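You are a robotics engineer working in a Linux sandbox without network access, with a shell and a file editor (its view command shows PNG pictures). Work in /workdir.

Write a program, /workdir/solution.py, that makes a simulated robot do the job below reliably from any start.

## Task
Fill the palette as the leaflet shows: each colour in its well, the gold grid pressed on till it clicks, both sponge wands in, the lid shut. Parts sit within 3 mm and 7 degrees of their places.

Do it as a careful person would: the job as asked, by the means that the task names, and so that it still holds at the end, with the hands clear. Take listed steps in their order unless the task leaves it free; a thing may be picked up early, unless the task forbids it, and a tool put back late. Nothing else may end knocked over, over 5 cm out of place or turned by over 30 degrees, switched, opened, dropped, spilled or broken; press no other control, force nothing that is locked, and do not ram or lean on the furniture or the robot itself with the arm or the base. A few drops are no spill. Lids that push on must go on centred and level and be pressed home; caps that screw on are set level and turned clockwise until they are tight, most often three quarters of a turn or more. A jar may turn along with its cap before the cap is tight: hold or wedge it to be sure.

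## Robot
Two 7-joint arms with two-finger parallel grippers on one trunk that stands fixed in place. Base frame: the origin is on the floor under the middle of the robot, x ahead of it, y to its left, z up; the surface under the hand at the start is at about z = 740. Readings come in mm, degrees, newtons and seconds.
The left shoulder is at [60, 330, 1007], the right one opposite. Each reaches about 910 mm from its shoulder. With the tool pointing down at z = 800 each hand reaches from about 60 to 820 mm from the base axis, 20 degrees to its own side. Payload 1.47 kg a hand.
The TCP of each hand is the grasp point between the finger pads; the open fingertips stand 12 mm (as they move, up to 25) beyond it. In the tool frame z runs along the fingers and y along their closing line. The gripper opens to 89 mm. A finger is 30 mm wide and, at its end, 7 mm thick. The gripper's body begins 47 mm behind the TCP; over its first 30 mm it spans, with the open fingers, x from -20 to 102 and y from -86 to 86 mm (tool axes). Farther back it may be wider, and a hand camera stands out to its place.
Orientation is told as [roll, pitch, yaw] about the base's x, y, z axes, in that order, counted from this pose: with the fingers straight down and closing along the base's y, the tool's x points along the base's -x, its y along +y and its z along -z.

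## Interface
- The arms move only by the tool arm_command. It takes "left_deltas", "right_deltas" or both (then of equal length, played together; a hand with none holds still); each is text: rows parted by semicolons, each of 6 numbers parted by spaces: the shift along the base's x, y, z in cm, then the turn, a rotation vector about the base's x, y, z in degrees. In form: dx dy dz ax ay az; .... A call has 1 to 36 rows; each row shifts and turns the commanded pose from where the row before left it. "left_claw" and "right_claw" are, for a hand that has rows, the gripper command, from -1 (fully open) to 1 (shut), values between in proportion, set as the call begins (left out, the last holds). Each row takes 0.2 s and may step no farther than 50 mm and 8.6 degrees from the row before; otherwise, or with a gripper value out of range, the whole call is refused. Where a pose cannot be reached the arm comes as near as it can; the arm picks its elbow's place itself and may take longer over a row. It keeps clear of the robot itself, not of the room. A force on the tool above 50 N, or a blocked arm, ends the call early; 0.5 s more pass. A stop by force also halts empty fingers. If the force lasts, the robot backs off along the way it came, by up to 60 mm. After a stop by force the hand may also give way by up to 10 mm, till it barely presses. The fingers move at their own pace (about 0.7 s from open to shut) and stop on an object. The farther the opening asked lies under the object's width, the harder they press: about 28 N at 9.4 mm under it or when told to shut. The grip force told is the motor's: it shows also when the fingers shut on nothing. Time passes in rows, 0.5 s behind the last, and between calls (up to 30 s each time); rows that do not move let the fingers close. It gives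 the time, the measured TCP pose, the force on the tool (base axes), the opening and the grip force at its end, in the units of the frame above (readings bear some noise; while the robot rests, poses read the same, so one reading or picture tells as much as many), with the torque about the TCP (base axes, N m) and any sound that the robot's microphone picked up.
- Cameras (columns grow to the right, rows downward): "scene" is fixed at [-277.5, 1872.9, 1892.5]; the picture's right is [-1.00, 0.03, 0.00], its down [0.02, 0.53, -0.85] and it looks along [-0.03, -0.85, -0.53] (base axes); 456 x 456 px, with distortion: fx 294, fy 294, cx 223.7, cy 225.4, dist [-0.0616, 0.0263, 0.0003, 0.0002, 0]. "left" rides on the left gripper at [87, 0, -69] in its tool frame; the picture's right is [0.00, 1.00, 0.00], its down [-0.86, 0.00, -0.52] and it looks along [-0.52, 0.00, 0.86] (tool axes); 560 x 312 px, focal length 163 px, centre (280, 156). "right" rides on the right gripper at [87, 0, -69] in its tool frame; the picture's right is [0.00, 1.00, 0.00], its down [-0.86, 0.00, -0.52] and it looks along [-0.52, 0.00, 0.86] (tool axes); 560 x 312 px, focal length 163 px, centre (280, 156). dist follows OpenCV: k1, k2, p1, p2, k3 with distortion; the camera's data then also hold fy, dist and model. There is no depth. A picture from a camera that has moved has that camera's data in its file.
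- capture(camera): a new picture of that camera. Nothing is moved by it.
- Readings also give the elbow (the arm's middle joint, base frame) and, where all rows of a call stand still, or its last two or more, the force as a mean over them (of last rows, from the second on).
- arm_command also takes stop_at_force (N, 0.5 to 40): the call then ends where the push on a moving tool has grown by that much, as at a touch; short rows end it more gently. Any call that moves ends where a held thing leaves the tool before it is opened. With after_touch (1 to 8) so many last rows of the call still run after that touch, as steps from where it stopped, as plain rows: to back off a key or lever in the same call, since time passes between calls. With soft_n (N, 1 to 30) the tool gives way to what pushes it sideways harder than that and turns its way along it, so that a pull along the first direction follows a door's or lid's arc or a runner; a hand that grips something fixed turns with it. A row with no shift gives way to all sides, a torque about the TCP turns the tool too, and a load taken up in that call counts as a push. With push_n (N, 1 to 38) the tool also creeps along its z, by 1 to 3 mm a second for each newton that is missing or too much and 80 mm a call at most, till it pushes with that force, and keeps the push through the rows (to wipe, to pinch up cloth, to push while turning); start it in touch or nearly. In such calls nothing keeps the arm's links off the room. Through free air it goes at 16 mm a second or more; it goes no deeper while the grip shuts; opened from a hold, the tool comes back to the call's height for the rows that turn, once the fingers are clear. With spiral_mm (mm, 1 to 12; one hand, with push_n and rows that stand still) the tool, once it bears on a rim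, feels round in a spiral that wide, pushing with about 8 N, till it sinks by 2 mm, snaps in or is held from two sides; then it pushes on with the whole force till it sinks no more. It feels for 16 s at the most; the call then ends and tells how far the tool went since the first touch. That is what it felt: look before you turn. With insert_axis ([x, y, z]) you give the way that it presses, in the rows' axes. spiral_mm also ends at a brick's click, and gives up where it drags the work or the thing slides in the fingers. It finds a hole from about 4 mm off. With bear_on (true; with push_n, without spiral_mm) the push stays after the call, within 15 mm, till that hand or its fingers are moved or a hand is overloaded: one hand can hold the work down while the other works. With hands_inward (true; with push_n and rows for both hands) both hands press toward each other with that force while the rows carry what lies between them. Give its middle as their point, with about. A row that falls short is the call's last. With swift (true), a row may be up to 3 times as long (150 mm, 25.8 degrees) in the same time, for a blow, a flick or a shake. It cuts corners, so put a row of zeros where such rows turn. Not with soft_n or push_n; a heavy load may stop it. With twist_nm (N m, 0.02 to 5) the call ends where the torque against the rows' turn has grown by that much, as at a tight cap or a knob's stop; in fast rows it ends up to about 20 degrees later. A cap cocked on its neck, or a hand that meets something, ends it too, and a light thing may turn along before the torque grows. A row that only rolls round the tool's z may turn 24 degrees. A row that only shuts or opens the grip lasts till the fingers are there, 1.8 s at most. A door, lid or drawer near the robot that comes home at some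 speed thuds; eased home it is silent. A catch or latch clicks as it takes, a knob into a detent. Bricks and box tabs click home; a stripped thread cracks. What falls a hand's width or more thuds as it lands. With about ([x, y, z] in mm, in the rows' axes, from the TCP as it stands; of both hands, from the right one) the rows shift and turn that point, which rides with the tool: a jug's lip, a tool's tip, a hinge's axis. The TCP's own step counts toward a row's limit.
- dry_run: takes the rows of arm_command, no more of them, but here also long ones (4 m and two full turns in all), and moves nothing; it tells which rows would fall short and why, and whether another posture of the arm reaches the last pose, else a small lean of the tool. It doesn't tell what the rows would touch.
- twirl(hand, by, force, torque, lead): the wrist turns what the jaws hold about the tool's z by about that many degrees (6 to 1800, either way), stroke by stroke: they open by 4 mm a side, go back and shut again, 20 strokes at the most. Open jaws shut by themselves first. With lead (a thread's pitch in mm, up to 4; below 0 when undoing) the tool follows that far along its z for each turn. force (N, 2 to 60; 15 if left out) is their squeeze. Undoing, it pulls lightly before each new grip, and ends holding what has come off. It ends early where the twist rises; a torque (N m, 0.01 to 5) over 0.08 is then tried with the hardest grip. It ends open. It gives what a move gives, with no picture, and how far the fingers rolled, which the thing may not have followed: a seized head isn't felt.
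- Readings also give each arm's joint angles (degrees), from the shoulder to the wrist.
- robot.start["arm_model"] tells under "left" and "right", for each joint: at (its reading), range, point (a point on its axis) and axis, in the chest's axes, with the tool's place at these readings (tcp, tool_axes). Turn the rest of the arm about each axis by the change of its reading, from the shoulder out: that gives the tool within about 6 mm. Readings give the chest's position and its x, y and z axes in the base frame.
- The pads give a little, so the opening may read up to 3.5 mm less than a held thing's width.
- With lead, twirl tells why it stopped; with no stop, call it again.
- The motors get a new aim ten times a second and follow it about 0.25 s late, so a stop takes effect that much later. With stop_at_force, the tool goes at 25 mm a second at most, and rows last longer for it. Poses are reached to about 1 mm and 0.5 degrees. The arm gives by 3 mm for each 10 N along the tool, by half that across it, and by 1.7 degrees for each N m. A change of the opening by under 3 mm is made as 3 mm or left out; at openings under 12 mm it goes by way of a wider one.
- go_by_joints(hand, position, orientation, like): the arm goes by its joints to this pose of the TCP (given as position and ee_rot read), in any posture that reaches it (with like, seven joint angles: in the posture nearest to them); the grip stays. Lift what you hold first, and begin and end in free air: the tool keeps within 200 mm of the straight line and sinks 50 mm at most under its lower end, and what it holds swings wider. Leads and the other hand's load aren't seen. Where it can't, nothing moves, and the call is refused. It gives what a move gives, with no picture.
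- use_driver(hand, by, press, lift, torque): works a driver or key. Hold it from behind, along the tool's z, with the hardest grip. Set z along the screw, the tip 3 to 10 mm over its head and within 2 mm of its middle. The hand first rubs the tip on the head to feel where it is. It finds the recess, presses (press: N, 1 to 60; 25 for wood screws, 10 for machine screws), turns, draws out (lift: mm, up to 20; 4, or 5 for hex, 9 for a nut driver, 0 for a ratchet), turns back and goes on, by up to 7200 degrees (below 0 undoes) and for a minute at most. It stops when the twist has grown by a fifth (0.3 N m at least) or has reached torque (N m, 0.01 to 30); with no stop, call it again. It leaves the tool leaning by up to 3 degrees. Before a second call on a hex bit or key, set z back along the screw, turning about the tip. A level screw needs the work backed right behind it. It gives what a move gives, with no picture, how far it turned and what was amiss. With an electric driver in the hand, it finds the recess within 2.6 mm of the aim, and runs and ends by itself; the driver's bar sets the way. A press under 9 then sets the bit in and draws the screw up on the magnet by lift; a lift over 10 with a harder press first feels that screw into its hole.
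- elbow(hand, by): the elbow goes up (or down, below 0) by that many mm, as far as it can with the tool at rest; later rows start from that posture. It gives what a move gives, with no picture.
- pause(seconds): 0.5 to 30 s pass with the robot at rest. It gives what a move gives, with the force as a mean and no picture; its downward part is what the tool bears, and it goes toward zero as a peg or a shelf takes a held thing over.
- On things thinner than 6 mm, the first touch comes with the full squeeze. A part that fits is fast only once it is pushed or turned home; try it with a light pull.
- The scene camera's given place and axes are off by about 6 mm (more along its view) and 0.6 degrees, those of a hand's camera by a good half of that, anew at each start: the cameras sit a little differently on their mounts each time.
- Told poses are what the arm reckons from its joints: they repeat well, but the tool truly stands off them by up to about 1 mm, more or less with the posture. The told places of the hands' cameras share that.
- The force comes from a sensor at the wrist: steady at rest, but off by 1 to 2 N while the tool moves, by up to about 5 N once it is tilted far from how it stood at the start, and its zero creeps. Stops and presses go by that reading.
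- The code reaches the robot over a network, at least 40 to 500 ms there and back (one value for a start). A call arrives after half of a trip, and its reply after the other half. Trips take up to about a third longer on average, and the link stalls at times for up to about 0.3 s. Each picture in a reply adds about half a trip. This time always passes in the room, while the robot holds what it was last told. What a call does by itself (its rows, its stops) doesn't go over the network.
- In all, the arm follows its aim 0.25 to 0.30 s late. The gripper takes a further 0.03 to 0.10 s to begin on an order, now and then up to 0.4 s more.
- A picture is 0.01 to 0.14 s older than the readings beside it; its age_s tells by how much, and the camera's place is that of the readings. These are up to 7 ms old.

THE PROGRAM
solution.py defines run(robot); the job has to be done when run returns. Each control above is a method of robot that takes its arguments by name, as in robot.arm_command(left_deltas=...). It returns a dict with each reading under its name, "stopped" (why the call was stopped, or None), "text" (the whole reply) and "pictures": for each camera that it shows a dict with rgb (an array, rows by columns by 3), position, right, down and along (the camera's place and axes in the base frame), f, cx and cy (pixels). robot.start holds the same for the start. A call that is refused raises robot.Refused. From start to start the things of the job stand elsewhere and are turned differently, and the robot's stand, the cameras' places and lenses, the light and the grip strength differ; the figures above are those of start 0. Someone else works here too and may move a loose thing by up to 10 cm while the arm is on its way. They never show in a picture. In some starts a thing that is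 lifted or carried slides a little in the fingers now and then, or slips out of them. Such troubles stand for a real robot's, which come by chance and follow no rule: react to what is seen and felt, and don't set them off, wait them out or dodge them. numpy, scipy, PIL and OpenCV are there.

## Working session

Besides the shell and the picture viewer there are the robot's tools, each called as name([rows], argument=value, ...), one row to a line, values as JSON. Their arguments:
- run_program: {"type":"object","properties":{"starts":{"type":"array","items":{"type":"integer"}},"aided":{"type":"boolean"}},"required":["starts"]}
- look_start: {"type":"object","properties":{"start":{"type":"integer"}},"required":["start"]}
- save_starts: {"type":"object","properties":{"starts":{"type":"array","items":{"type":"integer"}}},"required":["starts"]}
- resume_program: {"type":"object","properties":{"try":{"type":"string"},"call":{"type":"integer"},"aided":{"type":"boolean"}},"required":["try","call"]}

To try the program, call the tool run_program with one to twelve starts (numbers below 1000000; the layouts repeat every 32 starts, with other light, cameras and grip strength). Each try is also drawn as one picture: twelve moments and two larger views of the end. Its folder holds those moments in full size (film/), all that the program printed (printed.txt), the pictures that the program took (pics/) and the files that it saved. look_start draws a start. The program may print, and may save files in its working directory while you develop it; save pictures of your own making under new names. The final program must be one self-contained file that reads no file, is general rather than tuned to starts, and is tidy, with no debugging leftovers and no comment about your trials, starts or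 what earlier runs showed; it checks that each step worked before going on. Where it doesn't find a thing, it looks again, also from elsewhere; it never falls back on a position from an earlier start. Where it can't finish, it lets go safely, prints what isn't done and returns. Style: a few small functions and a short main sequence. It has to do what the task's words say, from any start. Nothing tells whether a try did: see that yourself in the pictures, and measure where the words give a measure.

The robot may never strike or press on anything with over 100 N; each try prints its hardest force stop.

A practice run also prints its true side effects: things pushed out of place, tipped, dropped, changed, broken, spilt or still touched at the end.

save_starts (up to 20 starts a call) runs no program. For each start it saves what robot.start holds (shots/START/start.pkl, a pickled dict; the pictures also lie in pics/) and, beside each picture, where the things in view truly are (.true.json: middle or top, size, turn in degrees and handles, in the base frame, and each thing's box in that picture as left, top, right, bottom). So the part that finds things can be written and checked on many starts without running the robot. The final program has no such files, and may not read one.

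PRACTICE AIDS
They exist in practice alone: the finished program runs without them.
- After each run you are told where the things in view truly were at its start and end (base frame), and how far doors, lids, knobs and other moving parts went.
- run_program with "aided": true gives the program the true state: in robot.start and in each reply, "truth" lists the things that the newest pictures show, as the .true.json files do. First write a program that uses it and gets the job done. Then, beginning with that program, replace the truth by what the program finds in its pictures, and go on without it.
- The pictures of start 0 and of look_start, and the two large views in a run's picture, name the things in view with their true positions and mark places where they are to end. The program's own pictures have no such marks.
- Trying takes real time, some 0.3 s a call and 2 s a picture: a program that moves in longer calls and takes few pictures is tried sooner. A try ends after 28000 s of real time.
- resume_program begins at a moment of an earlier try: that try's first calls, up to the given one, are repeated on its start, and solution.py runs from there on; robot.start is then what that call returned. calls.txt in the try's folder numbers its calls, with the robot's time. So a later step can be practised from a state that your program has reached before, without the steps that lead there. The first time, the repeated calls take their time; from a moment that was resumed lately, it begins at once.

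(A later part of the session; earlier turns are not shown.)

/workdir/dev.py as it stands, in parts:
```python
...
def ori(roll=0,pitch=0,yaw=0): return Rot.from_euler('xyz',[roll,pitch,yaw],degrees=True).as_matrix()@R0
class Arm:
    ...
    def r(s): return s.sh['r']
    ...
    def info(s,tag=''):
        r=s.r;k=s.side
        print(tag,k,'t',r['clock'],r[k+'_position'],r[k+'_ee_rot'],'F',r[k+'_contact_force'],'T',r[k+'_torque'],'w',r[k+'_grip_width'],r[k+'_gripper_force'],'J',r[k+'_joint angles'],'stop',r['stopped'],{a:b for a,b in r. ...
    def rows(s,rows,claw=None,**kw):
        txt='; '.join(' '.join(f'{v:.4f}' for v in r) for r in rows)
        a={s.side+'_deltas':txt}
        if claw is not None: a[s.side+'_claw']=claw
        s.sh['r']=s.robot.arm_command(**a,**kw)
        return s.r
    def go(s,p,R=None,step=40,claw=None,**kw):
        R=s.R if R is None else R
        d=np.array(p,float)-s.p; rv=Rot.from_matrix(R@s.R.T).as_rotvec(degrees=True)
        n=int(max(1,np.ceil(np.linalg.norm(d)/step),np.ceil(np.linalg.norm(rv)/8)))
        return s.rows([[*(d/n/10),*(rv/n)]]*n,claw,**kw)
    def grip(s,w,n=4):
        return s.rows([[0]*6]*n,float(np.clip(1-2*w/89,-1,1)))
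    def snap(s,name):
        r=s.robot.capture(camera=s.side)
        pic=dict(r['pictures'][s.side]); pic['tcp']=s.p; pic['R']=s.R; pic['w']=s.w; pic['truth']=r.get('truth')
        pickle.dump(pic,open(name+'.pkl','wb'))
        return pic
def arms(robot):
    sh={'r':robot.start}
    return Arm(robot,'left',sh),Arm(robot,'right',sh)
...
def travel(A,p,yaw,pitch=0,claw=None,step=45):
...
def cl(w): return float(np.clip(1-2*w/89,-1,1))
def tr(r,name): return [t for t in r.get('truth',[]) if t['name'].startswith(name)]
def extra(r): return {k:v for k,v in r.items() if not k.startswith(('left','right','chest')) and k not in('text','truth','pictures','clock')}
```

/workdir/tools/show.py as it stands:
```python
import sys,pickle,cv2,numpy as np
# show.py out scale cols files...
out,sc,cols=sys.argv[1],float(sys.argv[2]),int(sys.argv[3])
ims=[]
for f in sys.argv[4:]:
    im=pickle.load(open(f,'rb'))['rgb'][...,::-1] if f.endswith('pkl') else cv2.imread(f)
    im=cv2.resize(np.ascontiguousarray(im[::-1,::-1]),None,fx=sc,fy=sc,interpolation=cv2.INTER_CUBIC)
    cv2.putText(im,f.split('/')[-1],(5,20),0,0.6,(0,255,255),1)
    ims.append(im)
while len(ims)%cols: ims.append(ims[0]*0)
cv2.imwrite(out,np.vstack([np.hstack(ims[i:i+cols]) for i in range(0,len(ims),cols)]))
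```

```bash
cd /workdir; grep -v "^{" runs/009_start1/printed.txt | cut -c1-230 | grep -v "^open" | sed 's/stop stopped in.*/STOP/' | head -40; python tools/show.py view/a.png 1 3 runs/009_start1/{g0,h0,i0,g2,h2,i2,g5,h5,i5,g8,h8,i8}.pkl; tail -30 runs/009_start1/calls.txt | cut -c1-150
```

```text
ready right t 16.4 [420.2, -200.6, 1000.4] [0.0, -0.2, -20.2] F [0.2, 0.3, 0.2] T [-0.04, 0.04, 0.02] w 88.8 0.0 J [12.7, -18.1, 6.3, 129.7, 2.1, 68.1, -141.8] stop None {}
grip2 right t 29.7 [493.8, 14.0, 770.1] [0.0, 0.2, 3.0] F [0.3, 0.3, 0.0] T [-0.04, 0.03, 0.02] w 28.0 27.9 J [25.1, 32.6, 14.4, 108.0, -11.6, 41.0, -136.9] stop None {}
cream 2 [623.  -82.4 788.4] [-0.2, 0.1, 0.2] [15.0, 40.5, 11.0, 90.2, -9.5, 50.4, -150.7] [{'name': 'cream colour pan', 'centre': [622.0, -82.0, 763.0], 'size': [28.0, 28.0, 8.0], 'yaw': -90.0, 'tilt': 0, 'foot_top_z': [759.0, 767
down right t 41.6 [623.7, -82.2, 778.0] [-0.2, 0.1, 0.2] F [0.3, 0.2, 0.9] T [-0.04, 0.03, 0.02] w 28.0 27.0 J [15.0, 41.7, 10.9, 90.1, -9.8, 49.3, -150.6] STOP
[623.5 -82.    0. ] [{'name': 'cream colour pan', 'centre': [623.0, -82.0, 752.0], 'size': [28.0, 28.0, 8.0], 'yaw': -90.0, 'tilt': 0, 'foot_top_z': [748.0, 756.0]}]
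grip2 right t 56.5 [645.9, -290.0, 768.5] [0.4, -0.1, -54.6] F [0.1, 0.2, -0.1] T [-0.04, 0.01, 0.02] w 28.0 27.6 J [4.4, 36.8, -0.7, 99.7, 0.8, 43.1, -122.0] stop None {}
yellow 2 [ 624.1 -119.3  788.6] [-0.1, 0.0, 0.3] [11.1, 38.1, 11.3, 94.5, -9.5, 48.4, -153.9] [{'name': 'yellow colour pan', 'centre': [623.0, -119.0, 764.0], 'size': [28.0, 28.0, 8.0], 'yaw': 91.0, 'tilt': 0, 'foot_top_z': [760.0
down right t 68.8 [623.5, -120.0, 777.5] [-0.1, 0.0, 0.2] F [0.4, 0.2, 0.0] T [-0.04, 0.01, 0.02] w 28.0 27.9 J [11.1, 39.1, 11.2, 94.8, -9.8, 47.1, -153.7] STOP
[ 623.5 -120.     0. ] [{'name': 'yellow colour pan', 'centre': [623.0, -119.0, 752.0], 'size': [28.0, 28.0, 8.0], 'yaw': 91.0, 'tilt': 0, 'foot_top_z': [748.0, 756.0]}]
grip2 right t 86.0 [628.9, -402.2, 768.5] [0.0, 0.2, -93.0] F [0.5, 0.2, 0.1] T [-0.03, 0.07, 0.02] w 28.0 27.1 J [-0.2, 35.1, -8.0, 103.0, 7.1, 42.4, -99.0] stop None {}
orange 2 [ 623.7 -157.8  787.9] [-0.2, 0.2, 0.2] [6.9, 36.2, 11.8, 97.9, -9.7, 47.2, -157.0] [{'name': 'orange colour pan', 'centre': [623.0, -158.0, 763.0], 'size': [28.0, 28.0, 8.0], 'yaw': 90.0, 'tilt': 0, 'foot_top_z': [759.0,
down right t 99.0 [624.0, -157.7, 776.8] [-0.2, 0.2, 0.2] F [0.7, 0.2, 0.7] T [-0.04, 0.02, 0.04] w 28.0 27.2 J [7.0, 37.4, 11.7, 98.0, -10.0, 45.9, -156.8] STOP
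[ 623.5 -158.     0. ] [{'name': 'orange colour pan', 'centre': [623.0, -158.0, 752.0], 'size': [28.0, 28.0, 8.0], 'yaw': 90.0, 'tilt': 0, 'foot_top_z': [748.0, 756.0]}]
grip2 right t 113.9 [409.1, 33.2, 768.6] [0.0, 0.0, -3.0] F [0.3, 0.0, -0.3] T [-0.01, 0.05, 0.03] w 28.0 27.5 J [26.3, 25.9, 20.0, 120.5, -14.9, 35.9, -120.4] stop None {}
pink 2 [586.4 -82.1 788.2] [-0.1, 0.1, -0.1] [12.3, 35.1, 14.9, 100.2, -12.0, 46.3, -146.9] [{'name': 'pink colour pan', 'centre': [586.0, -82.0, 764.0], 'size': [28.0, 28.0, 8.0], 'yaw': -90.0, 'tilt': 0, 'foot_top_z': [760.0, 76
down right t 125.7 [586.1, -81.9, 776.8] [-0.1, 0.0, -0.1] F [0.4, 0.2, 0.2] T [-0.01, 0.04, 0.03] w 28.0 27.2 J [12.4, 36.3, 14.7, 100.3, -12.4, 45.0, -146.6] STOP
[585.5 -82.    0. ] [{'name': 'pink colour pan', 'centre': [586.0, -82.0, 752.0], 'size': [28.0, 28.0, 8.0], 'yaw': -90.0, 'tilt': 0, 'foot_top_z': [748.0, 756.0]}]
grip2 right t 141.5 [384.2, -47.0, 768.4] [0.0, 0.2, -62.0] F [0.3, 0.2, -0.1] T [-0.04, 0.05, 0.02] w 28.0 27.4 J [25.5, 14.5, 14.9, 137.2, -7.3, 28.9, -71.6] stop None {}
red 2 [ 585.9 -119.6  787.6] [-0.3, 0.1, 0.0] [8.6, 32.7, 14.8, 104.4, -11.6, 44.7, -150.5] [{'name': 'red colour pan', 'centre': [586.0, -119.0, 763.0], 'size': [28.0, 28.0, 8.0], 'yaw': 90.0, 'tilt': 0, 'foot_top_z': [759.0, 767
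down right t 154.0 [585.9, -119.3, 777.0] [-0.2, 0.1, 0.0] F [0.4, 0.2, 0.4] T [-0.01, 0.04, 0.03] w 28.0 27.5 J [8.7, 33.8, 14.7, 104.5, -12.1, 43.3, -150.2] STOP
[ 585.5 -120.     0. ] [{'name': 'red colour pan', 'centre': [586.0, -119.0, 752.0], 'size': [28.0, 28.0, 8.0], 'yaw': 90.0, 'tilt': 0, 'foot_top_z': [748.0, 756.0]}]
grip2 right t 170.9 [440.0, 133.8, 768.6] [-0.1, 0.2, -41.0] F [0.3, 0.1, -0.1] T [-0.02, 0.04, 0.03] w 28.0 27.5 J [39.7, 40.0, 13.0, 95.2, -11.3, 46.2, -81.5] stop None {}
brown 2 [ 585.2 -157.1  787.6] [0.2, -0.4, 0.3] [4.2, 30.2, 15.2, 108.7, -11.2, 42.1, -154.6] [{'name': 'brown colour pan', 'centre': [585.0, -157.0, 763.0], 'size': [28.0, 28.0, 8.0], 'yaw': -90.0, 'tilt': 1, 'foot_top_z': [759.0
down right t 183.4 [585.9, -157.4, 777.0] [0.2, -0.3, 0.3] F [0.4, 0.2, 0.5] T [-0.04, 0.06, 0.02] w 28.0 27.7 J [4.4, 31.5, 14.9, 108.6, -11.7, 40.9, -154.3] STOP
[ 585.5 -158.     0. ] [{'name': 'brown colour pan', 'centre': [586.0, -157.0, 752.0], 'size': [28.0, 28.0, 8.0], 'yaw': -90.0, 'tilt': 0, 'foot_top_z': [748.0, 756.0]}]
grip2 right t 200.4 [391.5, -366.5, 770.4] [-0.3, -0.2, -105.9] F [0.2, 0.3, 0.1] T [-0.02, 0.03, 0.02] w 28.0 27.3 J [-8.7, -0.3, 2.4, 156.7, -0.4, 23.9, -80.0] stop None {}
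green 2 [547.3 -82.1 788.3] [0.0, 0.0, 0.3] [9.3, 29.9, 19.2, 109.8, -14.0, 42.6, -143.9] [{'name': 'green colour pan', 'centre': [546.0, -82.0, 762.0], 'size': [28.0, 28.0, 8.0], 'yaw': 91.0, 'tilt': 1, 'foot_top_z': [758.0, 767.
down right t 213.8 [548.2, -82.1, 778.4] [0.0, -0.1, 0.3] F [0.7, 0.4, 0.5] T [-0.06, 0.07, 0.03] w 28.0 27.2 J [9.5, 31.2, 18.8, 109.7, -14.6, 41.4, -143.5] STOP
[547.5 -82.    0. ] [{'name': 'green colour pan', 'centre': [547.0, -82.0, 752.0], 'size': [28.0, 28.0, 8.0], 'yaw': 90.0, 'tilt': 0, 'foot_top_z': [748.0, 756.0]}]
grip2 right t 230.4 [543.2, 153.0, 769.4] [0.0, 0.0, -36.3] F [0.6, 0.3, 0.0] T [-0.04, 0.08, 0.02] w 28.0 27.3 J [36.4, 57.5, 14.5, 63.9, -14.1, 60.2, -92.3] stop None {}
blue 2 [ 547.6 -120.1  787.9] [-0.4, -0.1, 0.1] [4.3, 27.6, 20.3, 113.7, -14.8, 41.2, -146.4] [{'name': 'blue colour pan', 'centre': [547.0, -120.0, 763.0], 'size': [28.0, 28.0, 8.0], 'yaw': -180.0, 'tilt': 0, 'foot_top_z': [759.0
down right t 244.1 [547.3, -119.9, 777.2] [-0.4, -0.1, 0.0] F [0.6, 0.5, 0.5] T [-0.06, 0.05, 0.02] w 28.0 27.6 J [4.5, 28.9, 19.9, 113.8, -15.5, 39.9, -145.9] STOP
[ 547.5 -120.     0. ] [{'name': 'blue colour pan', 'centre': [547.0, -120.0, 752.0], 'size': [28.0, 28.0, 8.0], 'yaw': -180.0, 'tilt': 0, 'foot_top_z': [748.0, 756.0]}]
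grip2 right t 258.8 [416.4, -170.5, 769.8] [-0.5, 0.1, -23.7] F [0.4, 0.3, 0.1] T [-0.02, 0.07, 0.03] w 28.0 27.3 J [1.3, 9.0, 22.0, 145.1, -8.1, 27.2, -126.1] stop None {}
purple 2 [ 548.1 -158.2  788.4] [0.2, -0.1, -0.4] [-0.5, 25.4, 20.7, 117.2, -13.6, 39.4, -150.7] [{'name': 'purple colour pan', 'centre': [548.0, -158.0, 763.0], 'size': [28.0, 28.0, 8.0], 'yaw': 90.0, 'tilt': 1, 'foot_top_z': [75
down right t 270.2 [547.5, -158.5, 778.2] [0.2, -0.1, -0.4] F [0.5, 0.3, 0.4] T [-0.02, 0.05, 0.02] w 28.0 27.5 J [-0.3, 26.6, 20.3, 117.5, -14.4, 38.1, -150.2] STOP
[ 547.5 -158.     0. ] [{'name': 'purple colour pan', 'centre': [547.0, -158.0, 752.0], 'size': [28.0, 28.0, 8.0], 'yaw': 90.0, 'tilt': 0, 'foot_top_z': [748.0, 756.0]}]
148 232.0 s arm_command
149 235.2 s arm_command
150 237.2 s arm_command
151 238.4 s arm_command
152 239.6 s arm_command
153 240.8 s arm_command
154 241.2 s capture
155 244.1 s arm_command
156 246.1 s arm_command
157 247.3 s arm_command
158 247.7 s capture
159 249.1 s arm_command
160 251.0 s arm_command
161 252.4 s arm_command
162 253.6 s arm_command
163 254.8 s arm_command
164 256.0 s arm_command
165 256.4 s capture
166 258.8 s arm_command
167 260.2 s arm_command
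168 261.9 s arm_command
169 263.4 s arm_command
170 264.6 s arm_command
171 265.7 s arm_command
172 266.9 s arm_command
173 267.4 s capture
174 270.2 s arm_command
175 272.1 s arm_command
176 273.3 s arm_command
177 273.8 s capture
```

View /workdir/view/a.png

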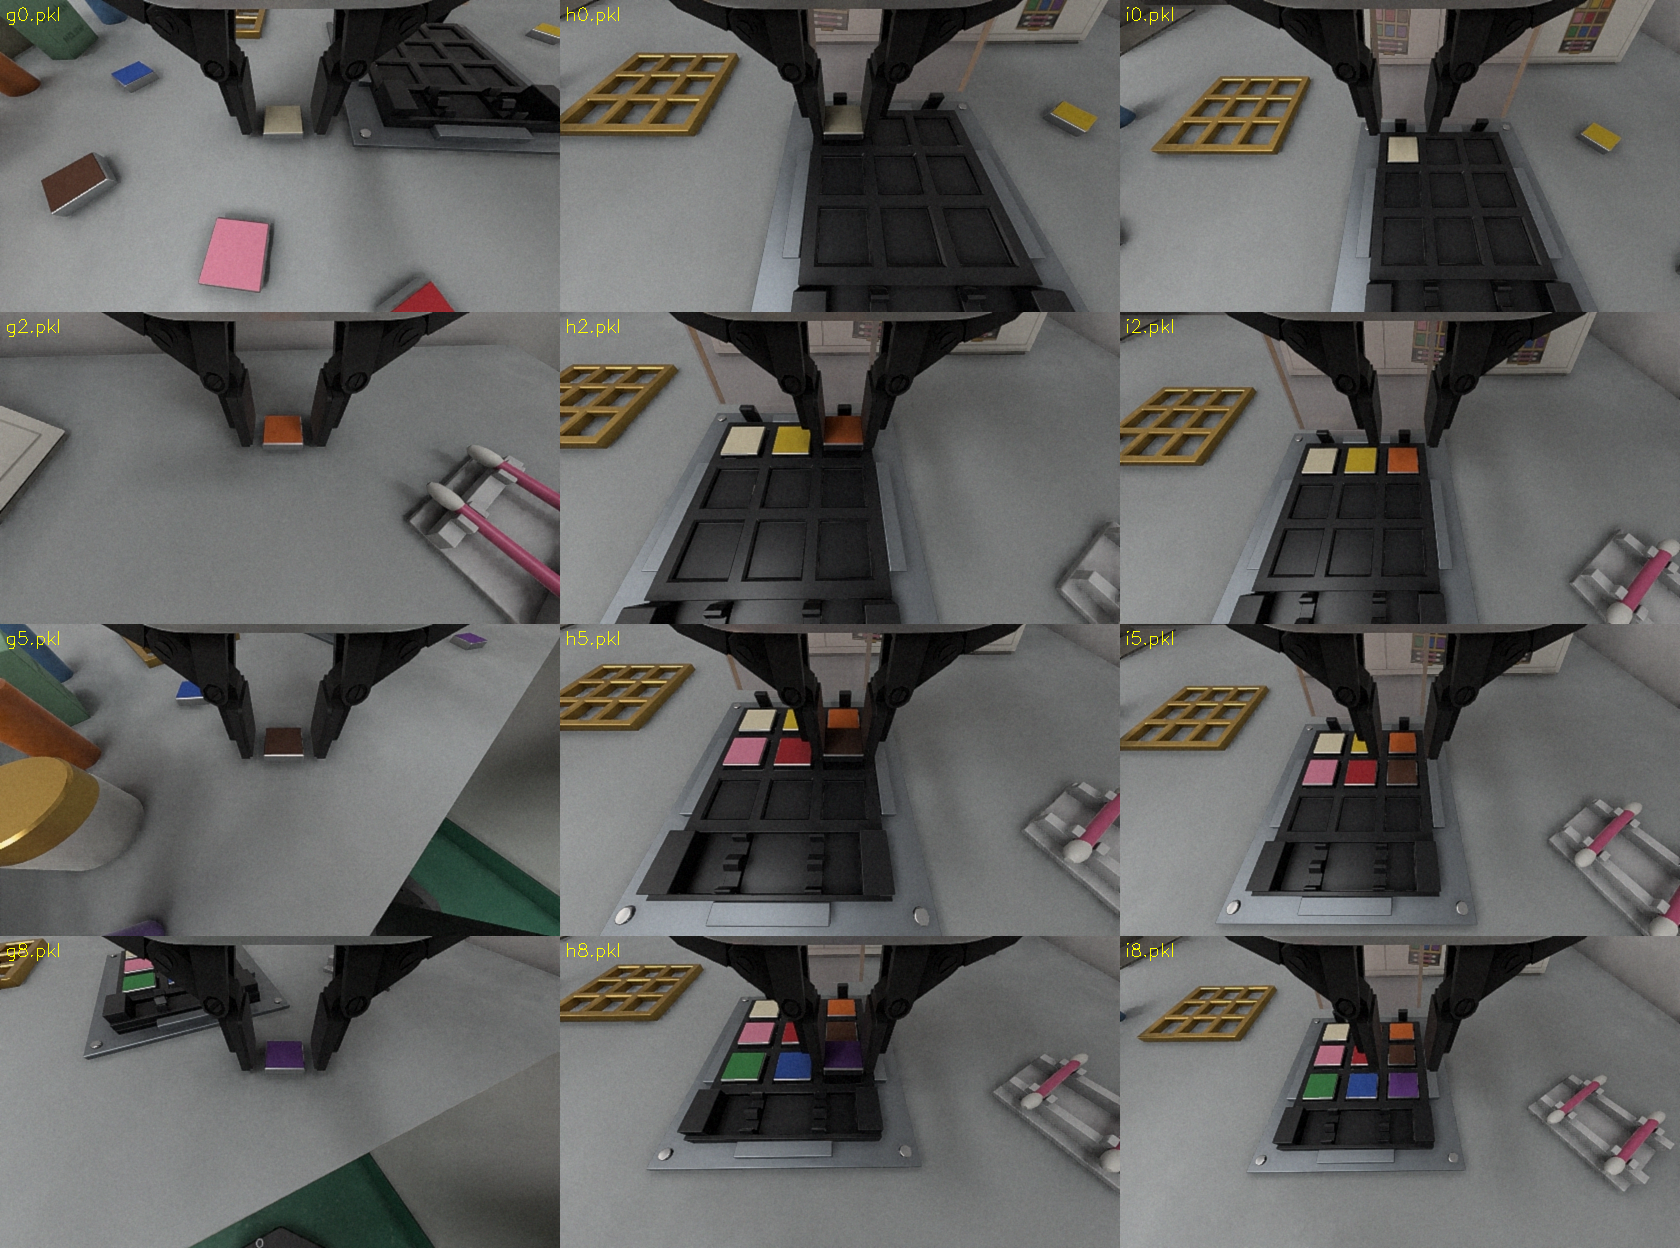

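```bash
cd /workdir; cat > solution.py <<'E'
import sys,time,os; sys.path.insert(0,'/workdir')
from dev import *
def run(robot):
    L,R=arms(robot)
    robot_start=robot.start
    L.sh['r']=robot.pause(seconds=0.5)
    travel(R,[430,-300,950],-20)
    # repeatability
    for d in ([0,0,0],[0,0,0],[0,0,0],[0,0,-.1],[0,0,-.1],[0,0,-.1],[.03,0,0],[.03,0,0],[.03,0,0],[0,0,-1],[0,0,1],[0,0,-1],[0,0,1]):
        p=R.p; R.rows([[*d,0,0,0]]); print(d,(R.p-p).round(1),R.r['right_ee_rot'])
    for d in ([0,0,-1],[0,0,1],[0,0,-1],[0,0,1]):
        p=R.p; R.rows([[*d,0,0,0]]+[[0]*6]*5); print('hold',d,(R.p-p).round(1),R.r['right_ee_rot'])
    O=np.array([585.5,-119.5,0])
    g=np.array([687,107,0])+[-19,19,0]
    travel(L,g+[0,0,850],45,claw=cl(46.7)); L.info()
    L.go(g+[0,0,780],ori(0,0,45)); L.snap('a'); L.info()
    d=g+[0,0,767.8]-L.p
    L.rows([[*(d/80),0,0,0]]*8,stop_at_force=4); L.info('down'); L.snap('b')
    L.grip(32); L.info('grip')
    L.go(L.p+[0,0,40]); L.info('up'); print(tr(L.snap('c'),'gold'))
    t=O+[-19,19,0]
    travel(L,t+[0,0,810],45); L.info()
    L.go(t+[0,0,790],ori(0,0,45)); L.info(); print(tr(L.snap('d'),'gold'))
    L.rows([[0,0,-.15,0,0,0]]*10,stop_at_force=4); L.info('down'); print(tr(L.snap('e'),'gold'))
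    L.grip(46.7); L.info()
    L.go(L.p+[0,0,40]); print(tr(L.snap('f'),'gold'))
    L.grip(0)
    for o in ([-19,19,0],[19,-19,0]):
        L.go(O+o+[0,0,795],ori(0,0,45)); 
        L.rows([[0,0,-.15,0,0,0]]*10,stop_at_force=3); L.info('touch')
        for i in range(7):
            L.rows([[0,0,-.1,0,0,0]]); print(L.p,L.F,extra(L.r),tr(L.r,'gold')[0]['centre'] if tr(L.r,'gold') else '')
        L.go(L.p+[0,0,20]);  print(tr(L.snap('g'),'gold'))
E
```

```text
(no output)
```

resume_program(try="009_start1", call=177, aided=true)

```text
start 1: the program ran to its end; ended at 361 s after 58 calls; force stops 1, the hardest at 73 N; side effects: none; picture: runs/010_start1/film.png
truly, at the start (base frame, mm): cream colour pan middle [493.0, 14.0, 744.0], turned -87.0 degrees; yellow colour pan middle [645.0, -290.0, 744.0], turned 35.0 degrees; orange colour pan middle [628.0, -402.0, 744.0], turned -3.0 degrees; pink colour pan middle [409.0, 33.0, 744.0], turned -93.0 degrees; red colour pan middle [384.0, -47.0, 744.0], turned 28.0 degrees; brown colour pan middle [440.0, 133.0, 744.0], turned -131.0 degrees; green colour pan middle [392.0, -366.0, 744.0], turned -16.0 degrees; blue colour pan middle [543.0, 153.0, 744.0], turned 144.0 degrees; purple colour pan middle [416.0, -171.0, 744.0], turned 66.0 degrees; sponge wand middle [494.0, -336.0, 755.0], turned -149.0 degrees; sponge wand middle [531.0, -314.0, 755.0], turned -149.0 degrees; gold grid middle [687.0, 107.0, 744.0], turned 90.0 degrees; serum bottle middle [526.0, 250.0, 778.0], turned -84.0 degrees; balm stick middle [396.0, 250.0, 771.0], turned -84.0 degrees; cream jar middle [461.0, 250.0, 760.0], turned -84.0 degrees; palette lid middle [681.0, -120.0, 839.0], turned to 112.0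 degrees (shut 0.0, open 112.0)
truly, at the end (base frame, mm): cream colour pan middle [625.0, -83.0, 752.0], turned -91.0 degrees; yellow colour pan middle [625.0, -121.0, 752.0], turned 89.0 degrees; orange colour pan middle [623.0, -159.0, 752.0], turned 89.0 degrees; pink colour pan middle [586.0, -82.0, 752.0], turned -91.0 degrees; red colour pan middle [586.0, -120.0, 752.0], turned 89.0 degrees; brown colour pan middle [585.0, -158.0, 752.0], turned -92.0 degrees; green colour pan middle [549.0, -82.0, 752.0], turned 89.0 degrees; blue colour pan middle [548.0, -120.0, 752.0], turned -180.0 degrees; purple colour pan middle [548.0, -157.0, 752.0], turned 89.0 degrees; sponge wand middle [494.0, -336.0, 755.0], turned -149.0 degrees; sponge wand middle [531.0, -314.0, 755.0], turned -149.0 degrees; gold grid middle [617.0, -5.0, 753.0], turned 104.0 degrees; palette case middle [573.0, -120.0, 754.0], turned -91.0 degrees; palette lid middle [681.0, -122.0, 839.0], turned to 112.0 degrees (shut 0.0, open 112.0); applicator rest middle [512.0, -325.0, 748.0], turned -59.0 degrees; leaflet middle [880.0, -199.0, 873.0], turned -89.0 degrees
truly, parts that move: palette lid turns from 0 (shut) to 112 (open) degrees: 112 at the start, 112 to 112 on the way, 112 at the end
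 50.6, 0.7, 72.9, -0.5, 56.4, -95.3] stop None {}
[{'name': 'gold grid', 'centre': [618.0, -5.0, 753.0], 'size': [122.0, 122.0, 8.0], 'yaw': 104.0, 'tilt': 7, 'foot_top_z': [740.0, 765.0]}]
touch left t 334.2 [566.5, -100.4, 780.3] [0.1, 0.1, 45.1] F [0.2, -0.2, 0.3] T [0.02, 0.0, 0.0] w 0.0 21.7 J [39.4, 51.0, 1.3, 72.4, -1.1, 56.8, -94.0] stop None {}
[ 566.5 -100.5  780.2] [-0.5  0.2  2. ] {'stopped': None, 'stops so far': '1, the hardest at 73 N'} [618.0, -5.0, 753.0]
[ 566.5 -100.5  780.2] [-1.1  0.7  3.8] {'stopped': None, 'stops so far': '1, the hardest at 73 N'} [618.0, -5.0, 753.0]
[ 566.7 -100.6  780.2] [-1.5  1.1  5.1] {'stopped': None, 'stops so far': '1, the hardest at 73 N'} [618.0, -6.0, 753.0]
[ 567.  -100.9  780.2] [-1.7  1.3  6.2] {'stopped': None, 'stops so far': '1, the hardest at 73 N'} [618.0, -6.0, 753.0]
[ 567.  -100.9  780.2] [-0.7  0.5  6.8] {'stopped': None, 'stops so far': '1, the hardest at 73 N'} [618.0, -6.0, 753.0]
[ 567.  -100.9  780.2] [-1.5  1.2  8.3] {'stopped': None, 'stops so far': '1, the hardest at 73 N'} [618.0, -6.0, 753.0]
[ 567.  -100.9  780.2] [-2.3  1.7  9.8] {'stopped': None, 'stops so far': '1, the hardest at 73 N'} [618.0, -6.0, 753.0]
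[{'name': 'gold grid', 'centre': [617.0, -5.0, 753.0], 'size': [122.0, 122.0, 8.0], 'yaw': 104.0, 'tilt': 7, 'foot_top_z': [740.0, 765.0]}]
touch left t 350.4 [606.0, -139.2, 780.7] [-0.2, -0.3, 44.6] F [0.1, -0.3, -0.3] T [0.04, 0.01, 0.0] w 0.0 21.4 J [40.2, 70.0, 1.7, 37.8, -2.0, 72.0, -94.0] stop None {}
[ 605.2 -139.5  780.2] [ 0.2 -0.3  0.1] {'stopped': None, 'stops so far': '1, the hardest at 73 N'} [617.0, -5.0, 753.0]
[ 605.1 -139.5  780.2] [-0.2  0.1  1.6] {'stopped': None, 'stops so far': '1, the hardest at 73 N'} [617.0, -5.0, 753.0]
[ 605.1 -139.5  780.2] [-0.7  0.5  3.2] {'stopped': None, 'stops so far': '1, the hardest at 73 N'} [617.0, -5.0, 753.0]
[ 605.2 -139.6  780.2] [-1.2  0.9  4.4] {'stopped': None, 'stops so far': '1, the hardest at 73 N'} [617.0, -5.0, 753.0]
[ 605.3 -139.7  780.2] [-1.7  1.4  5.7] {'stopped': None, 'stops so far': '1, the hardest at 73 N'} [617.0, -5.0, 753.0]
[ 605.4 -139.8  780.1] [-2.7  2.2  7.2] {'stopped': None, 'stops so far': '1, the hardest at 73 N'} [617.0, -5.0, 753.0]
[ 605.4 -139.8  780.1] [-3.5  2.9  8.6] {'stopped': None, 'stops so far': '1, the hardest at 73 N'} [617.0, -5.0, 753.0]
[{'name': 'gold grid', 'centre': [617.0, -5.0, 753.0], 'size': [122.0, 122.0, 8.0], 'yaw': 104.0, 'tilt': 7, 'foot_top_z': [740.0, 765.0]}]
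```

```bash
cd /workdir; head -34 runs/010_start1/printed.txt | cut -c1-330; python tools/show.py view/a.png 1 3 runs/010_start1/{a,b,c,d,e,f}.pkl
```

```text
[0, 0, 0] [0.6 0.1 0.6] [-0.1, 0.2, -19.9]
[0, 0, 0] [0. 0. 0.] [-0.1, 0.2, -19.9]
[0, 0, 0] [0. 0. 0.] [-0.1, 0.2, -19.9]
[0, 0, -0.1] [-0.2  0.  -1. ] [-0.1, 0.2, -19.9]
[0, 0, -0.1] [ 0.2  0.1 -1. ] [-0.1, 0.2, -19.9]
[0, 0, -0.1] [ 0.   0.1 -1.1] [-0.1, 0.2, -19.9]
[0.03, 0, 0] [ 0.9 -0.1  0. ] [-0.1, 0.2, -19.9]
[0.03, 0, 0] [0. 0. 0.] [-0.1, 0.2, -19.9]
[0.03, 0, 0] [0. 0. 0.] [-0.1, 0.2, -19.9]
[0, 0, -1] [ 0.7 -0.2 -9.4] [-0.1, 0.2, -19.9]
[0, 0, 1] [-1.  -0.3  9.3] [-0.1, 0.2, -19.9]
[0, 0, -1] [ 0.7  0.1 -9.7] [-0.1, 0.2, -19.8]
[0, 0, 1] [-0.4 -0.1  9.9] [-0.1, 0.2, -19.9]
hold [0, 0, -1] [ 0.4 -0.2 -9.9] [-0.1, 0.2, -19.9]
hold [0, 0, 1] [ 0.  -0.1  9.9] [-0.1, 0.2, -19.9]
hold [0, 0, -1] [  0.    0.  -10.1] [-0.1, 0.2, -19.9]
hold [0, 0, 1] [-0.5  0.1  9.7] [-0.1, 0.2, -19.9]
 left t 305.0 [668.7, 126.5, 850.1] [0.1, 0.0, 45.0] F [-0.2, 0.0, -0.5] T [0.0, -0.04, 0.0] w 46.8 0.0 J [21.2, 40.3, -3.7, 79.0, 2.7, 60.8, -118.0] stop None {}
 left t 306.5 [667.9, 126.2, 780.5] [0.0, -0.1, 45.0] F [0.0, -0.3, -0.3] T [0.03, -0.02, -0.01] w 46.8 0.1 J [20.7, 45.7, -2.8, 81.8, 2.5, 52.6, -117.8] stop None {}
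down left t 309.7 [667.5, 125.9, 767.2] [0.1, 0.0, 44.9] F [0.1, -0.4, -0.4] T [0.06, 0.01, 0.0] w 46.8 0.0 J [20.5, 46.9, -2.6, 82.0, 2.4, 51.2, -117.8] stop None {}
grip left t 312.3 [667.8, 126.0, 767.6] [0.1, 0.0, 44.9] F [0.0, -0.4, -0.1] T [0.08, 0.01, 0.0] w 40.7 24.2 J [20.5, 46.9, -2.6, 81.9, 2.4, 51.3, -117.8] stop None {}
up left t 313.7 [668.0, 126.1, 807.6] [0.0, -0.1, 45.0] F [0.5, -0.2, -0.4] T [0.03, 0.06, 0.0] w 40.7 23.5 J [21.8, 43.3, -4.4, 81.2, 3.6, 55.6, -118.5] stop None {}
[{'name': 'gold grid', 'centre': [686.0, 107.0, 784.0], 'size': [122.0, 122.0, 8.0], 'yaw': 90.0, 'tilt': 0, 'foot_top_z': [780.0, 788.0]}]
SHORT left t 316.5 [604.5, 1.5, 803.2] [2.4, -3.4, 52.5] F [-0.8, -1.6, -0.6] T [0.15, -0.08, 0.0] w 31.6 0.0 J [35.5, 44.1, -4.7, 80.3, -0.3, 57.8, -95.1] stop stopped in row 6 (left hand): the force on the tool passed its limit at 73 N (the readings are from after the stop); the commanded pose is now the measured one {}
 left t 316.5 [604.5, 1.5, 803.2] [2.4, -3.4, 52.5] F [-0.8, -1.6, -0.6] T [0.15, -0.08, 0.0] w 31.6 0.0 J [35.5, 44.1, -4.7, 80.3, -0.3, 57.8, -95.1] stop stopped in row 6 (left hand): the force on the tool passed its limit at 73 N (the readings are from after the stop); the commanded pose is now the measured one {}
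 left t 318.1 [569.1, -96.2, 790.7] [0.0, 0.0, 44.5] F [0.1, 0.0, -0.5] T [0.01, 0.02, 0.0] w 31.6 0.1 J [39.6, 49.7, 0.5, 72.8, -0.4, 57.4, -95.3] stop None {}
[{'name': 'gold grid', 'centre': [618.0, -5.0, 753.0], 'size': [122.0, 122.0, 8.0], 'yaw': 104.0, 'tilt': 7, 'foot_top_z': [740.0, 765.0]}]
down left t 321.6 [568.9, -96.9, 781.1] [0.0, 0.1, 44.5] F [0.0, -0.3, 0.1] T [0.04, -0.02, -0.01] w 31.6 0.1 J [39.5, 50.6, 0.7, 72.9, -0.5, 56.4, -95.3] stop stopped in row 9 (left hand): the force on the tool changed by as much as was asked; the commanded pose now lies on the row's line, as far along as the tool got {}
[{'name': 'gold grid', 'centre': [618.0, -5.0, 753.0], 'size': [122.0, 122.0, 8.0], 'yaw': 104.0, 'tilt': 7, 'foot_top_z': [740.0, 765.0]}]
 left t 324.3 [568.9, -96.8, 781.1] [0.0, 0.1, 44.5] F [-0.2, 0.0, -0.5] T [0.0, -0.03, 0.0] w 46.8 0.1 J [39.5, 50.6, 0.7, 72.9, -0.5, 56.4, -95.3] stop None {}
[{'name': 'gold grid', 'centre': [618.0, -5.0, 753.0], 'size': [122.0, 122.0, 8.0], 'yaw': 104.0, 'tilt': 7, 'foot_top_z': [740.0, 765.0]}]
touch left t 334.2 [566.5, -100.4, 780.3] [0.1, 0.1, 45.1] F [0.2, -0.2, 0.3] T [0.02, 0.0, 0.0] w 0.0 21.7 J [39.4, 51.0, 1.3, 72.4, -1.1, 56.8, -94.0] stop None {}
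[ 566.5 -100.5  780.2] [-0.5  0.2  2. ] {'stopped': None, 'stops so far': '1, the hardest at 73 N'} [618.0, -5.0, 753.0]
[ 566.5 -100.5  780.2] [-1.1  0.7  3.8] {'stopped': None, 'stops so far': '1, the hardest at 73 N'} [618.0, -5.0, 753.0]
```

View /workdir/view/a.png

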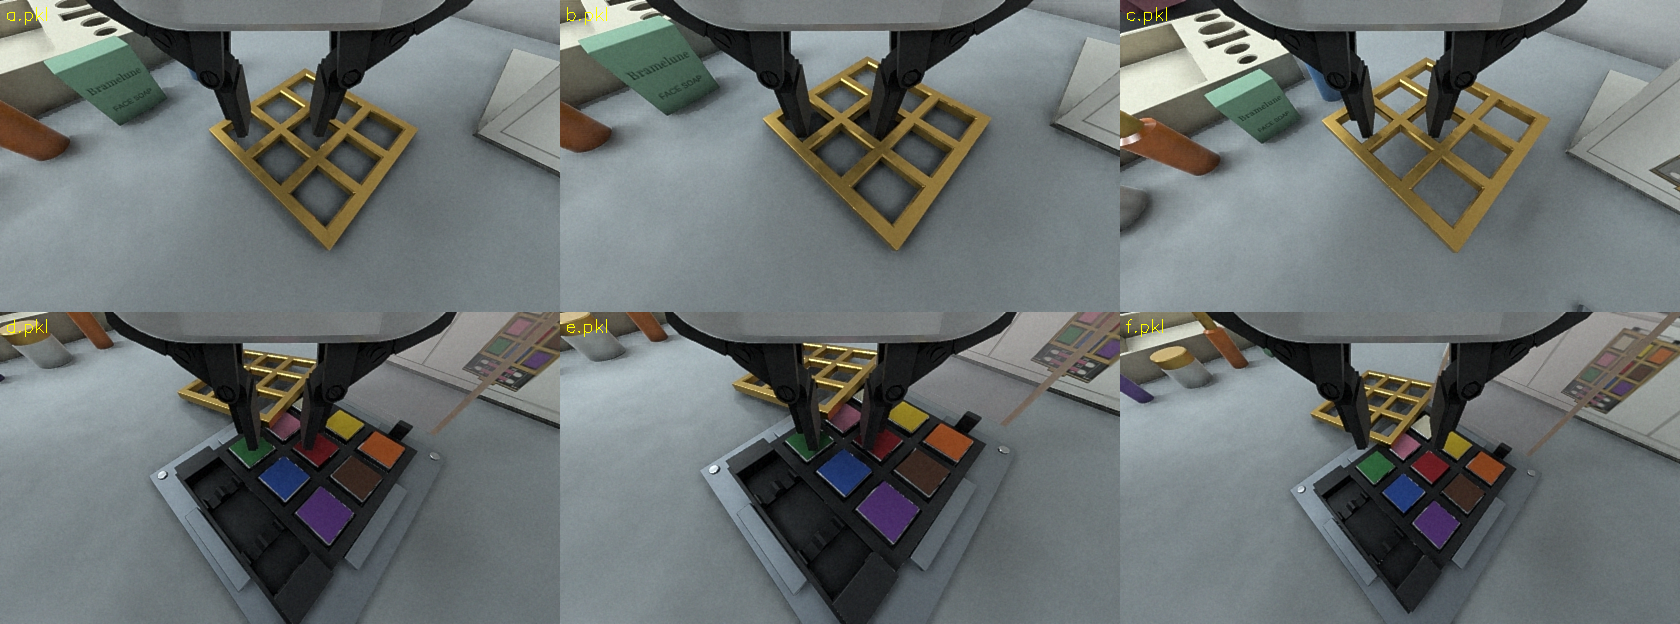

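```bash
cd /workdir; cat > solution.py <<'E'
import sys,time,os; sys.path.insert(0,'/workdir')
from dev import *
def run(robot):
    L,R=arms(robot)
    L.sh['r']=robot.pause(seconds=0.5)
    travel(R,[430,-300,950],-20)
    O=np.array([585.5,-119.5,0])
    g=np.array([687,107,0])+[-19,19,0]
    travel(L,g+[0,0,850],45,claw=cl(46.7))
    L.go(g+[0,0,780],ori(0,0,45))
    d=g+[0,0,767.8]-L.p
    L.rows([[*(d/80),0,0,0]]*8,stop_at_force=4)
    L.grip(32); L.info('grip')
    L.go(L.p+[0,0,40])
    t=O+[-19,19,0]
    travel(L,[t[0]-20,80,810],45)
    travel(L,t+[-10,0,810],45); L.info()
    L.go(t+[0,0,790],ori(0,0,45)); L.info(); print(tr(L.snap('d'),'gold'))
    L.rows([[0,0,-.15,0,0,0]]*10,stop_at_force=4); L.info('down'); print(tr(L.snap('e'),'gold'))
    L.grip(46.7); L.info()
    L.go(L.p+[0,0,40]); print(tr(L.snap('f'),'gold'))
    L.grip(0)
    for o in ([-19,19,0],[19,-19,0]):
        L.go(O+o+[0,0,795],ori(0,0,45)); 
        L.rows([[0,0,-.15,0,0,0]]*10,stop_at_force=3); L.info('touch')
        for i in range(9):
            L.rows([[0,0,-.2,0,0,0]]); print(L.p,L.F,extra(L.r),tr(L.r,'gold')[0]['centre'] if tr(L.r,'gold') else '')
        L.go(L.p+[0,0,30]);  print(tr(L.snap('g'),'gold'))
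E
```

```text
(no output)
```

resume_program(try="009_start1", call=177, aided=true)

```text
start 1: the program ran to its end; ended at 337 s after 43 calls; force stops 0; side effects: none; picture: runs/011_start1/film.png
truly, at the start (base frame, mm): cream colour pan middle [493.0, 14.0, 744.0], turned -87.0 degrees; yellow colour pan middle [645.0, -290.0, 744.0], turned 35.0 degrees; orange colour pan middle [628.0, -402.0, 744.0], turned -3.0 degrees; pink colour pan middle [409.0, 33.0, 744.0], turned -93.0 degrees; red colour pan middle [384.0, -47.0, 744.0], turned 28.0 degrees; brown colour pan middle [440.0, 133.0, 744.0], turned -131.0 degrees; green colour pan middle [392.0, -366.0, 744.0], turned -16.0 degrees; blue colour pan middle [543.0, 153.0, 744.0], turned 144.0 degrees; purple colour pan middle [416.0, -171.0, 744.0], turned 66.0 degrees; sponge wand middle [494.0, -336.0, 755.0], turned -149.0 degrees; sponge wand middle [531.0, -314.0, 755.0], turned -149.0 degrees; gold grid middle [687.0, 107.0, 744.0], turned 90.0 degrees; serum bottle middle [526.0, 250.0, 778.0], turned -84.0 degrees; balm stick middle [396.0, 250.0, 771.0], turned -84.0 degrees; cream jar middle [461.0, 250.0, 760.0], turned -84.0 degrees; palette lid middle [681.0, -120.0, 839.0], turned to 112.0 degrees (shut 0.0, open 112.0)
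truly, at the end (base frame, mm): cream colour pan middle [624.0, -82.0, 752.0], turned -90.0 degrees; yellow colour pan middle [624.0, -120.0, 752.0], turned 90.0 degrees; orange colour pan middle [624.0, -159.0, 752.0], turned 90.0 degrees; pink colour pan middle [587.0, -82.0, 752.0], turned -90.0 degrees; red colour pan middle [587.0, -120.0, 752.0], turned 90.0 degrees; brown colour pan middle [587.0, -158.0, 752.0], turned -90.0 degrees; green colour pan middle [548.0, -82.0, 752.0], turned 90.0 degrees; blue colour pan middle [548.0, -121.0, 752.0], turned -180.0 degrees; purple colour pan middle [548.0, -159.0, 752.0], turned 90.0 degrees; sponge wand middle [494.0, -336.0, 755.0], turned -149.0 degrees; sponge wand middle [531.0, -314.0, 755.0], turned -149.0 degrees; gold grid middle [587.0, -120.0, 756.0], turned 90.0 degrees; palette case middle [573.0, -120.0, 754.0], turned -90.0 degrees; palette lid middle [682.0, -121.0, 839.0], turned to 112.0 degrees (shut 0.0, open 112.0); applicator rest middle [512.0, -325.0, 748.0], turned -59.0 degrees; leaflet middle [880.0, -199.0, 873.0], turned -89.0 degrees
truly, parts that move: palette lid turns from 0 (shut) to 112 (open) degrees: 112 at the start, 112 to 112 on the way, 112 at the end
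 'size': [122.0, 122.0, 8.0], 'yaw': 90.0, 'tilt': 0, 'foot_top_z': [753.0, 761.0]}]
touch left t 306.5 [567.4, -101.0, 785.2] [0.2, 0.1, 45.3] F [0.0, -0.1, 0.3] T [0.05, 0.0, 0.0] w 0.0 21.5 J [40.0, 50.9, 0.5, 71.6, -0.3, 57.7, -94.2] stop stopped in row 10 (left hand): the force on the tool changed by as much as was asked; the commanded pose now lies on the row's line, as far along as the tool got {}
[ 567.4 -100.9  785.1] [-0.4 -0.4  2.4] {'stopped': None} [585.0, -119.0, 757.0]
[ 567.7 -101.1  785. ] [-2.3  1.7  5.4] {'stopped': None} [586.0, -120.0, 757.0]
[ 567.6 -101.3  785. ] [-1.7  1.1  7.5] {'stopped': None} [586.0, -120.0, 757.0]
[ 567.7 -101.5  784.9] [-2.9  2.3 10.3] {'stopped': None} [586.0, -120.0, 757.0]
[ 567.9 -101.6  784.8] [-4.3  3.4 13.2] {'stopped': None} [586.0, -120.0, 757.0]
[ 568.4 -102.1  784.4] [-4.7  4.  15.1] {'stopped': None} [586.0, -121.0, 756.0]
[ 568.8 -102.7  784.4] [-5.6  3.8 17.1] {'stopped': None} [587.0, -121.0, 756.0]
[ 568.8 -102.7  784.3] [-7.3  5.4 20.1] {'stopped': None} [587.0, -121.0, 756.0]
[ 568.8 -102.1  783.9] [-8.8  6.9 22.7] {'stopped': None, 'heard': 'snap'} [587.0, -120.0, 756.0]
[{'name': 'gold grid', 'centre': [586.0, -120.0, 756.0], 'size': [122.0, 122.0, 8.0], 'yaw': 90.0, 'tilt': 0, 'foot_top_z': [752.0, 760.0]}]
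touch left t 323.6 [604.1, -139.3, 784.1] [-0.1, -0.3, 44.8] F [0.0, -0.3, -0.1] T [0.04, -0.01, 0.01] w 0.0 22.1 J [40.5, 69.1, 1.1, 38.9, -1.4, 71.9, -93.9] stop stopped in row 10 (left hand): the force on the tool changed by as much as was asked; the commanded pose now lies on the row's line, as far along as the tool got {}
[ 604.2 -139.4  784. ] [-1.2  0.5  2.2] {'stopped': None} [586.0, -120.0, 756.0]
[ 604.3 -139.5  784. ] [-2.4  1.6  4.7] {'stopped': None} [587.0, -121.0, 756.0]
[ 604.3 -139.5  784. ] [-4.   3.1  7.4] {'stopped': None} [587.0, -121.0, 756.0]
[ 604.4 -139.6  784. ] [-5.3  4.2  9.9] {'stopped': None} [587.0, -121.0, 756.0]
[ 604.6 -139.8  784. ] [-6.5  5.3 12.3] {'stopped': None} [587.0, -121.0, 756.0]
[ 604.6 -139.8  783.9] [-7.   4.9 14.8] {'stopped': None} [587.0, -121.0, 756.0]
[ 604.6 -139.8  783.9] [-8.4  6.1 17.4] {'stopped': None} [587.0, -121.0, 756.0]
[ 604.6 -139.8  783.9] [-10.    7.5  20.1] {'stopped': None} [587.0, -121.0, 756.0]
[ 604.6 -139.8  783.9] [-11.2   8.7  22.5] {'stopped': None} [587.0, -121.0, 756.0]
[{'name': 'gold grid', 'centre': [587.0, -120.0, 756.0], 'size': [122.0, 122.0, 8.0], 'yaw': 90.0, 'tilt': 0, 'foot_top_z': [752.0, 760.0]}]
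```

```bash
cd /workdir; head -9 runs/011_start1/printed.txt | cut -c1-200; python tools/show.py view/a.png 1.5 2 runs/011_start1/{d,e,f,g}.pkl; tail -3 runs/011_start1/calls.txt
```

```text
grip left t 286.6 [667.6, 125.9, 768.4] [-0.3, 0.2, 45.3] F [0.4, -0.1, 0.1] T [0.03, 0.02, -0.01] w 40.7 24.1 J [20.4, 46.7, -2.5, 82.3, 2.8, 51.0, -117.8] stop None {}
 left t 291.4 [557.9, -99.9, 809.5] [0.0, -0.4, 44.9] F [0.7, 0.0, -0.7] T [-0.02, 0.09, -0.01] w 40.7 23.8 J [41.4, 46.8, -0.7, 74.8, 0.2, 58.4, -94.3] stop None {}
 left t 292.7 [566.0, -100.3, 790.2] [-0.1, 0.5, 44.8] F [0.2, -0.3, -0.9] T [0.05, 0.03, -0.01] w 40.7 23.5 J [40.3, 49.8, -0.1, 72.9, 0.7, 57.3, -95.3] stop None {}
[{'name': 'gold grid', 'centre': [584.0, -119.0, 766.0], 'size': [122.0, 122.0, 8.0], 'yaw': 90.0, 'tilt': 0, 'foot_top_z': [762.0, 770.0]}]
down left t 295.4 [566.3, -100.6, 787.8] [-0.2, 0.4, 44.8] F [0.3, -0.1, -0.5] T [0.03, -0.02, -0.02] w 40.7 23.8 J [40.3, 50.0, 0.0, 72.8, 0.5, 57.0, -95.2] stop stopped in row 6 (left hand): the for
[{'name': 'gold grid', 'centre': [585.0, -120.0, 763.0], 'size': [122.0, 122.0, 8.0], 'yaw': 90.0, 'tilt': 0, 'foot_top_z': [759.0, 767.0]}]
 left t 298.0 [566.3, -100.5, 787.7] [-0.2, 0.4, 44.8] F [-0.3, -0.1, -0.5] T [0.01, -0.04, 0.0] w 46.3 0.1 J [40.3, 50.1, 0.0, 72.8, 0.6, 57.0, -95.3] stop None {}
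[{'name': 'gold grid', 'centre': [585.0, -119.0, 757.0], 'size': [122.0, 122.0, 8.0], 'yaw': 90.0, 'tilt': 0, 'foot_top_z': [753.0, 761.0]}]
touch left t 306.5 [567.4, -101.0, 785.2] [0.2, 0.1, 45.3] F [0.0, -0.1, 0.3] T [0.05, 0.0, 0.0] w 0.0 21.5 J [40.0, 50.9, 0.5, 71.6, -0.3, 57.7, -94.2] stop stopped in row 10 (left hand): the force o
218 334.2 s arm_command
219 336.2 s arm_command
220 336.7 s capture
```

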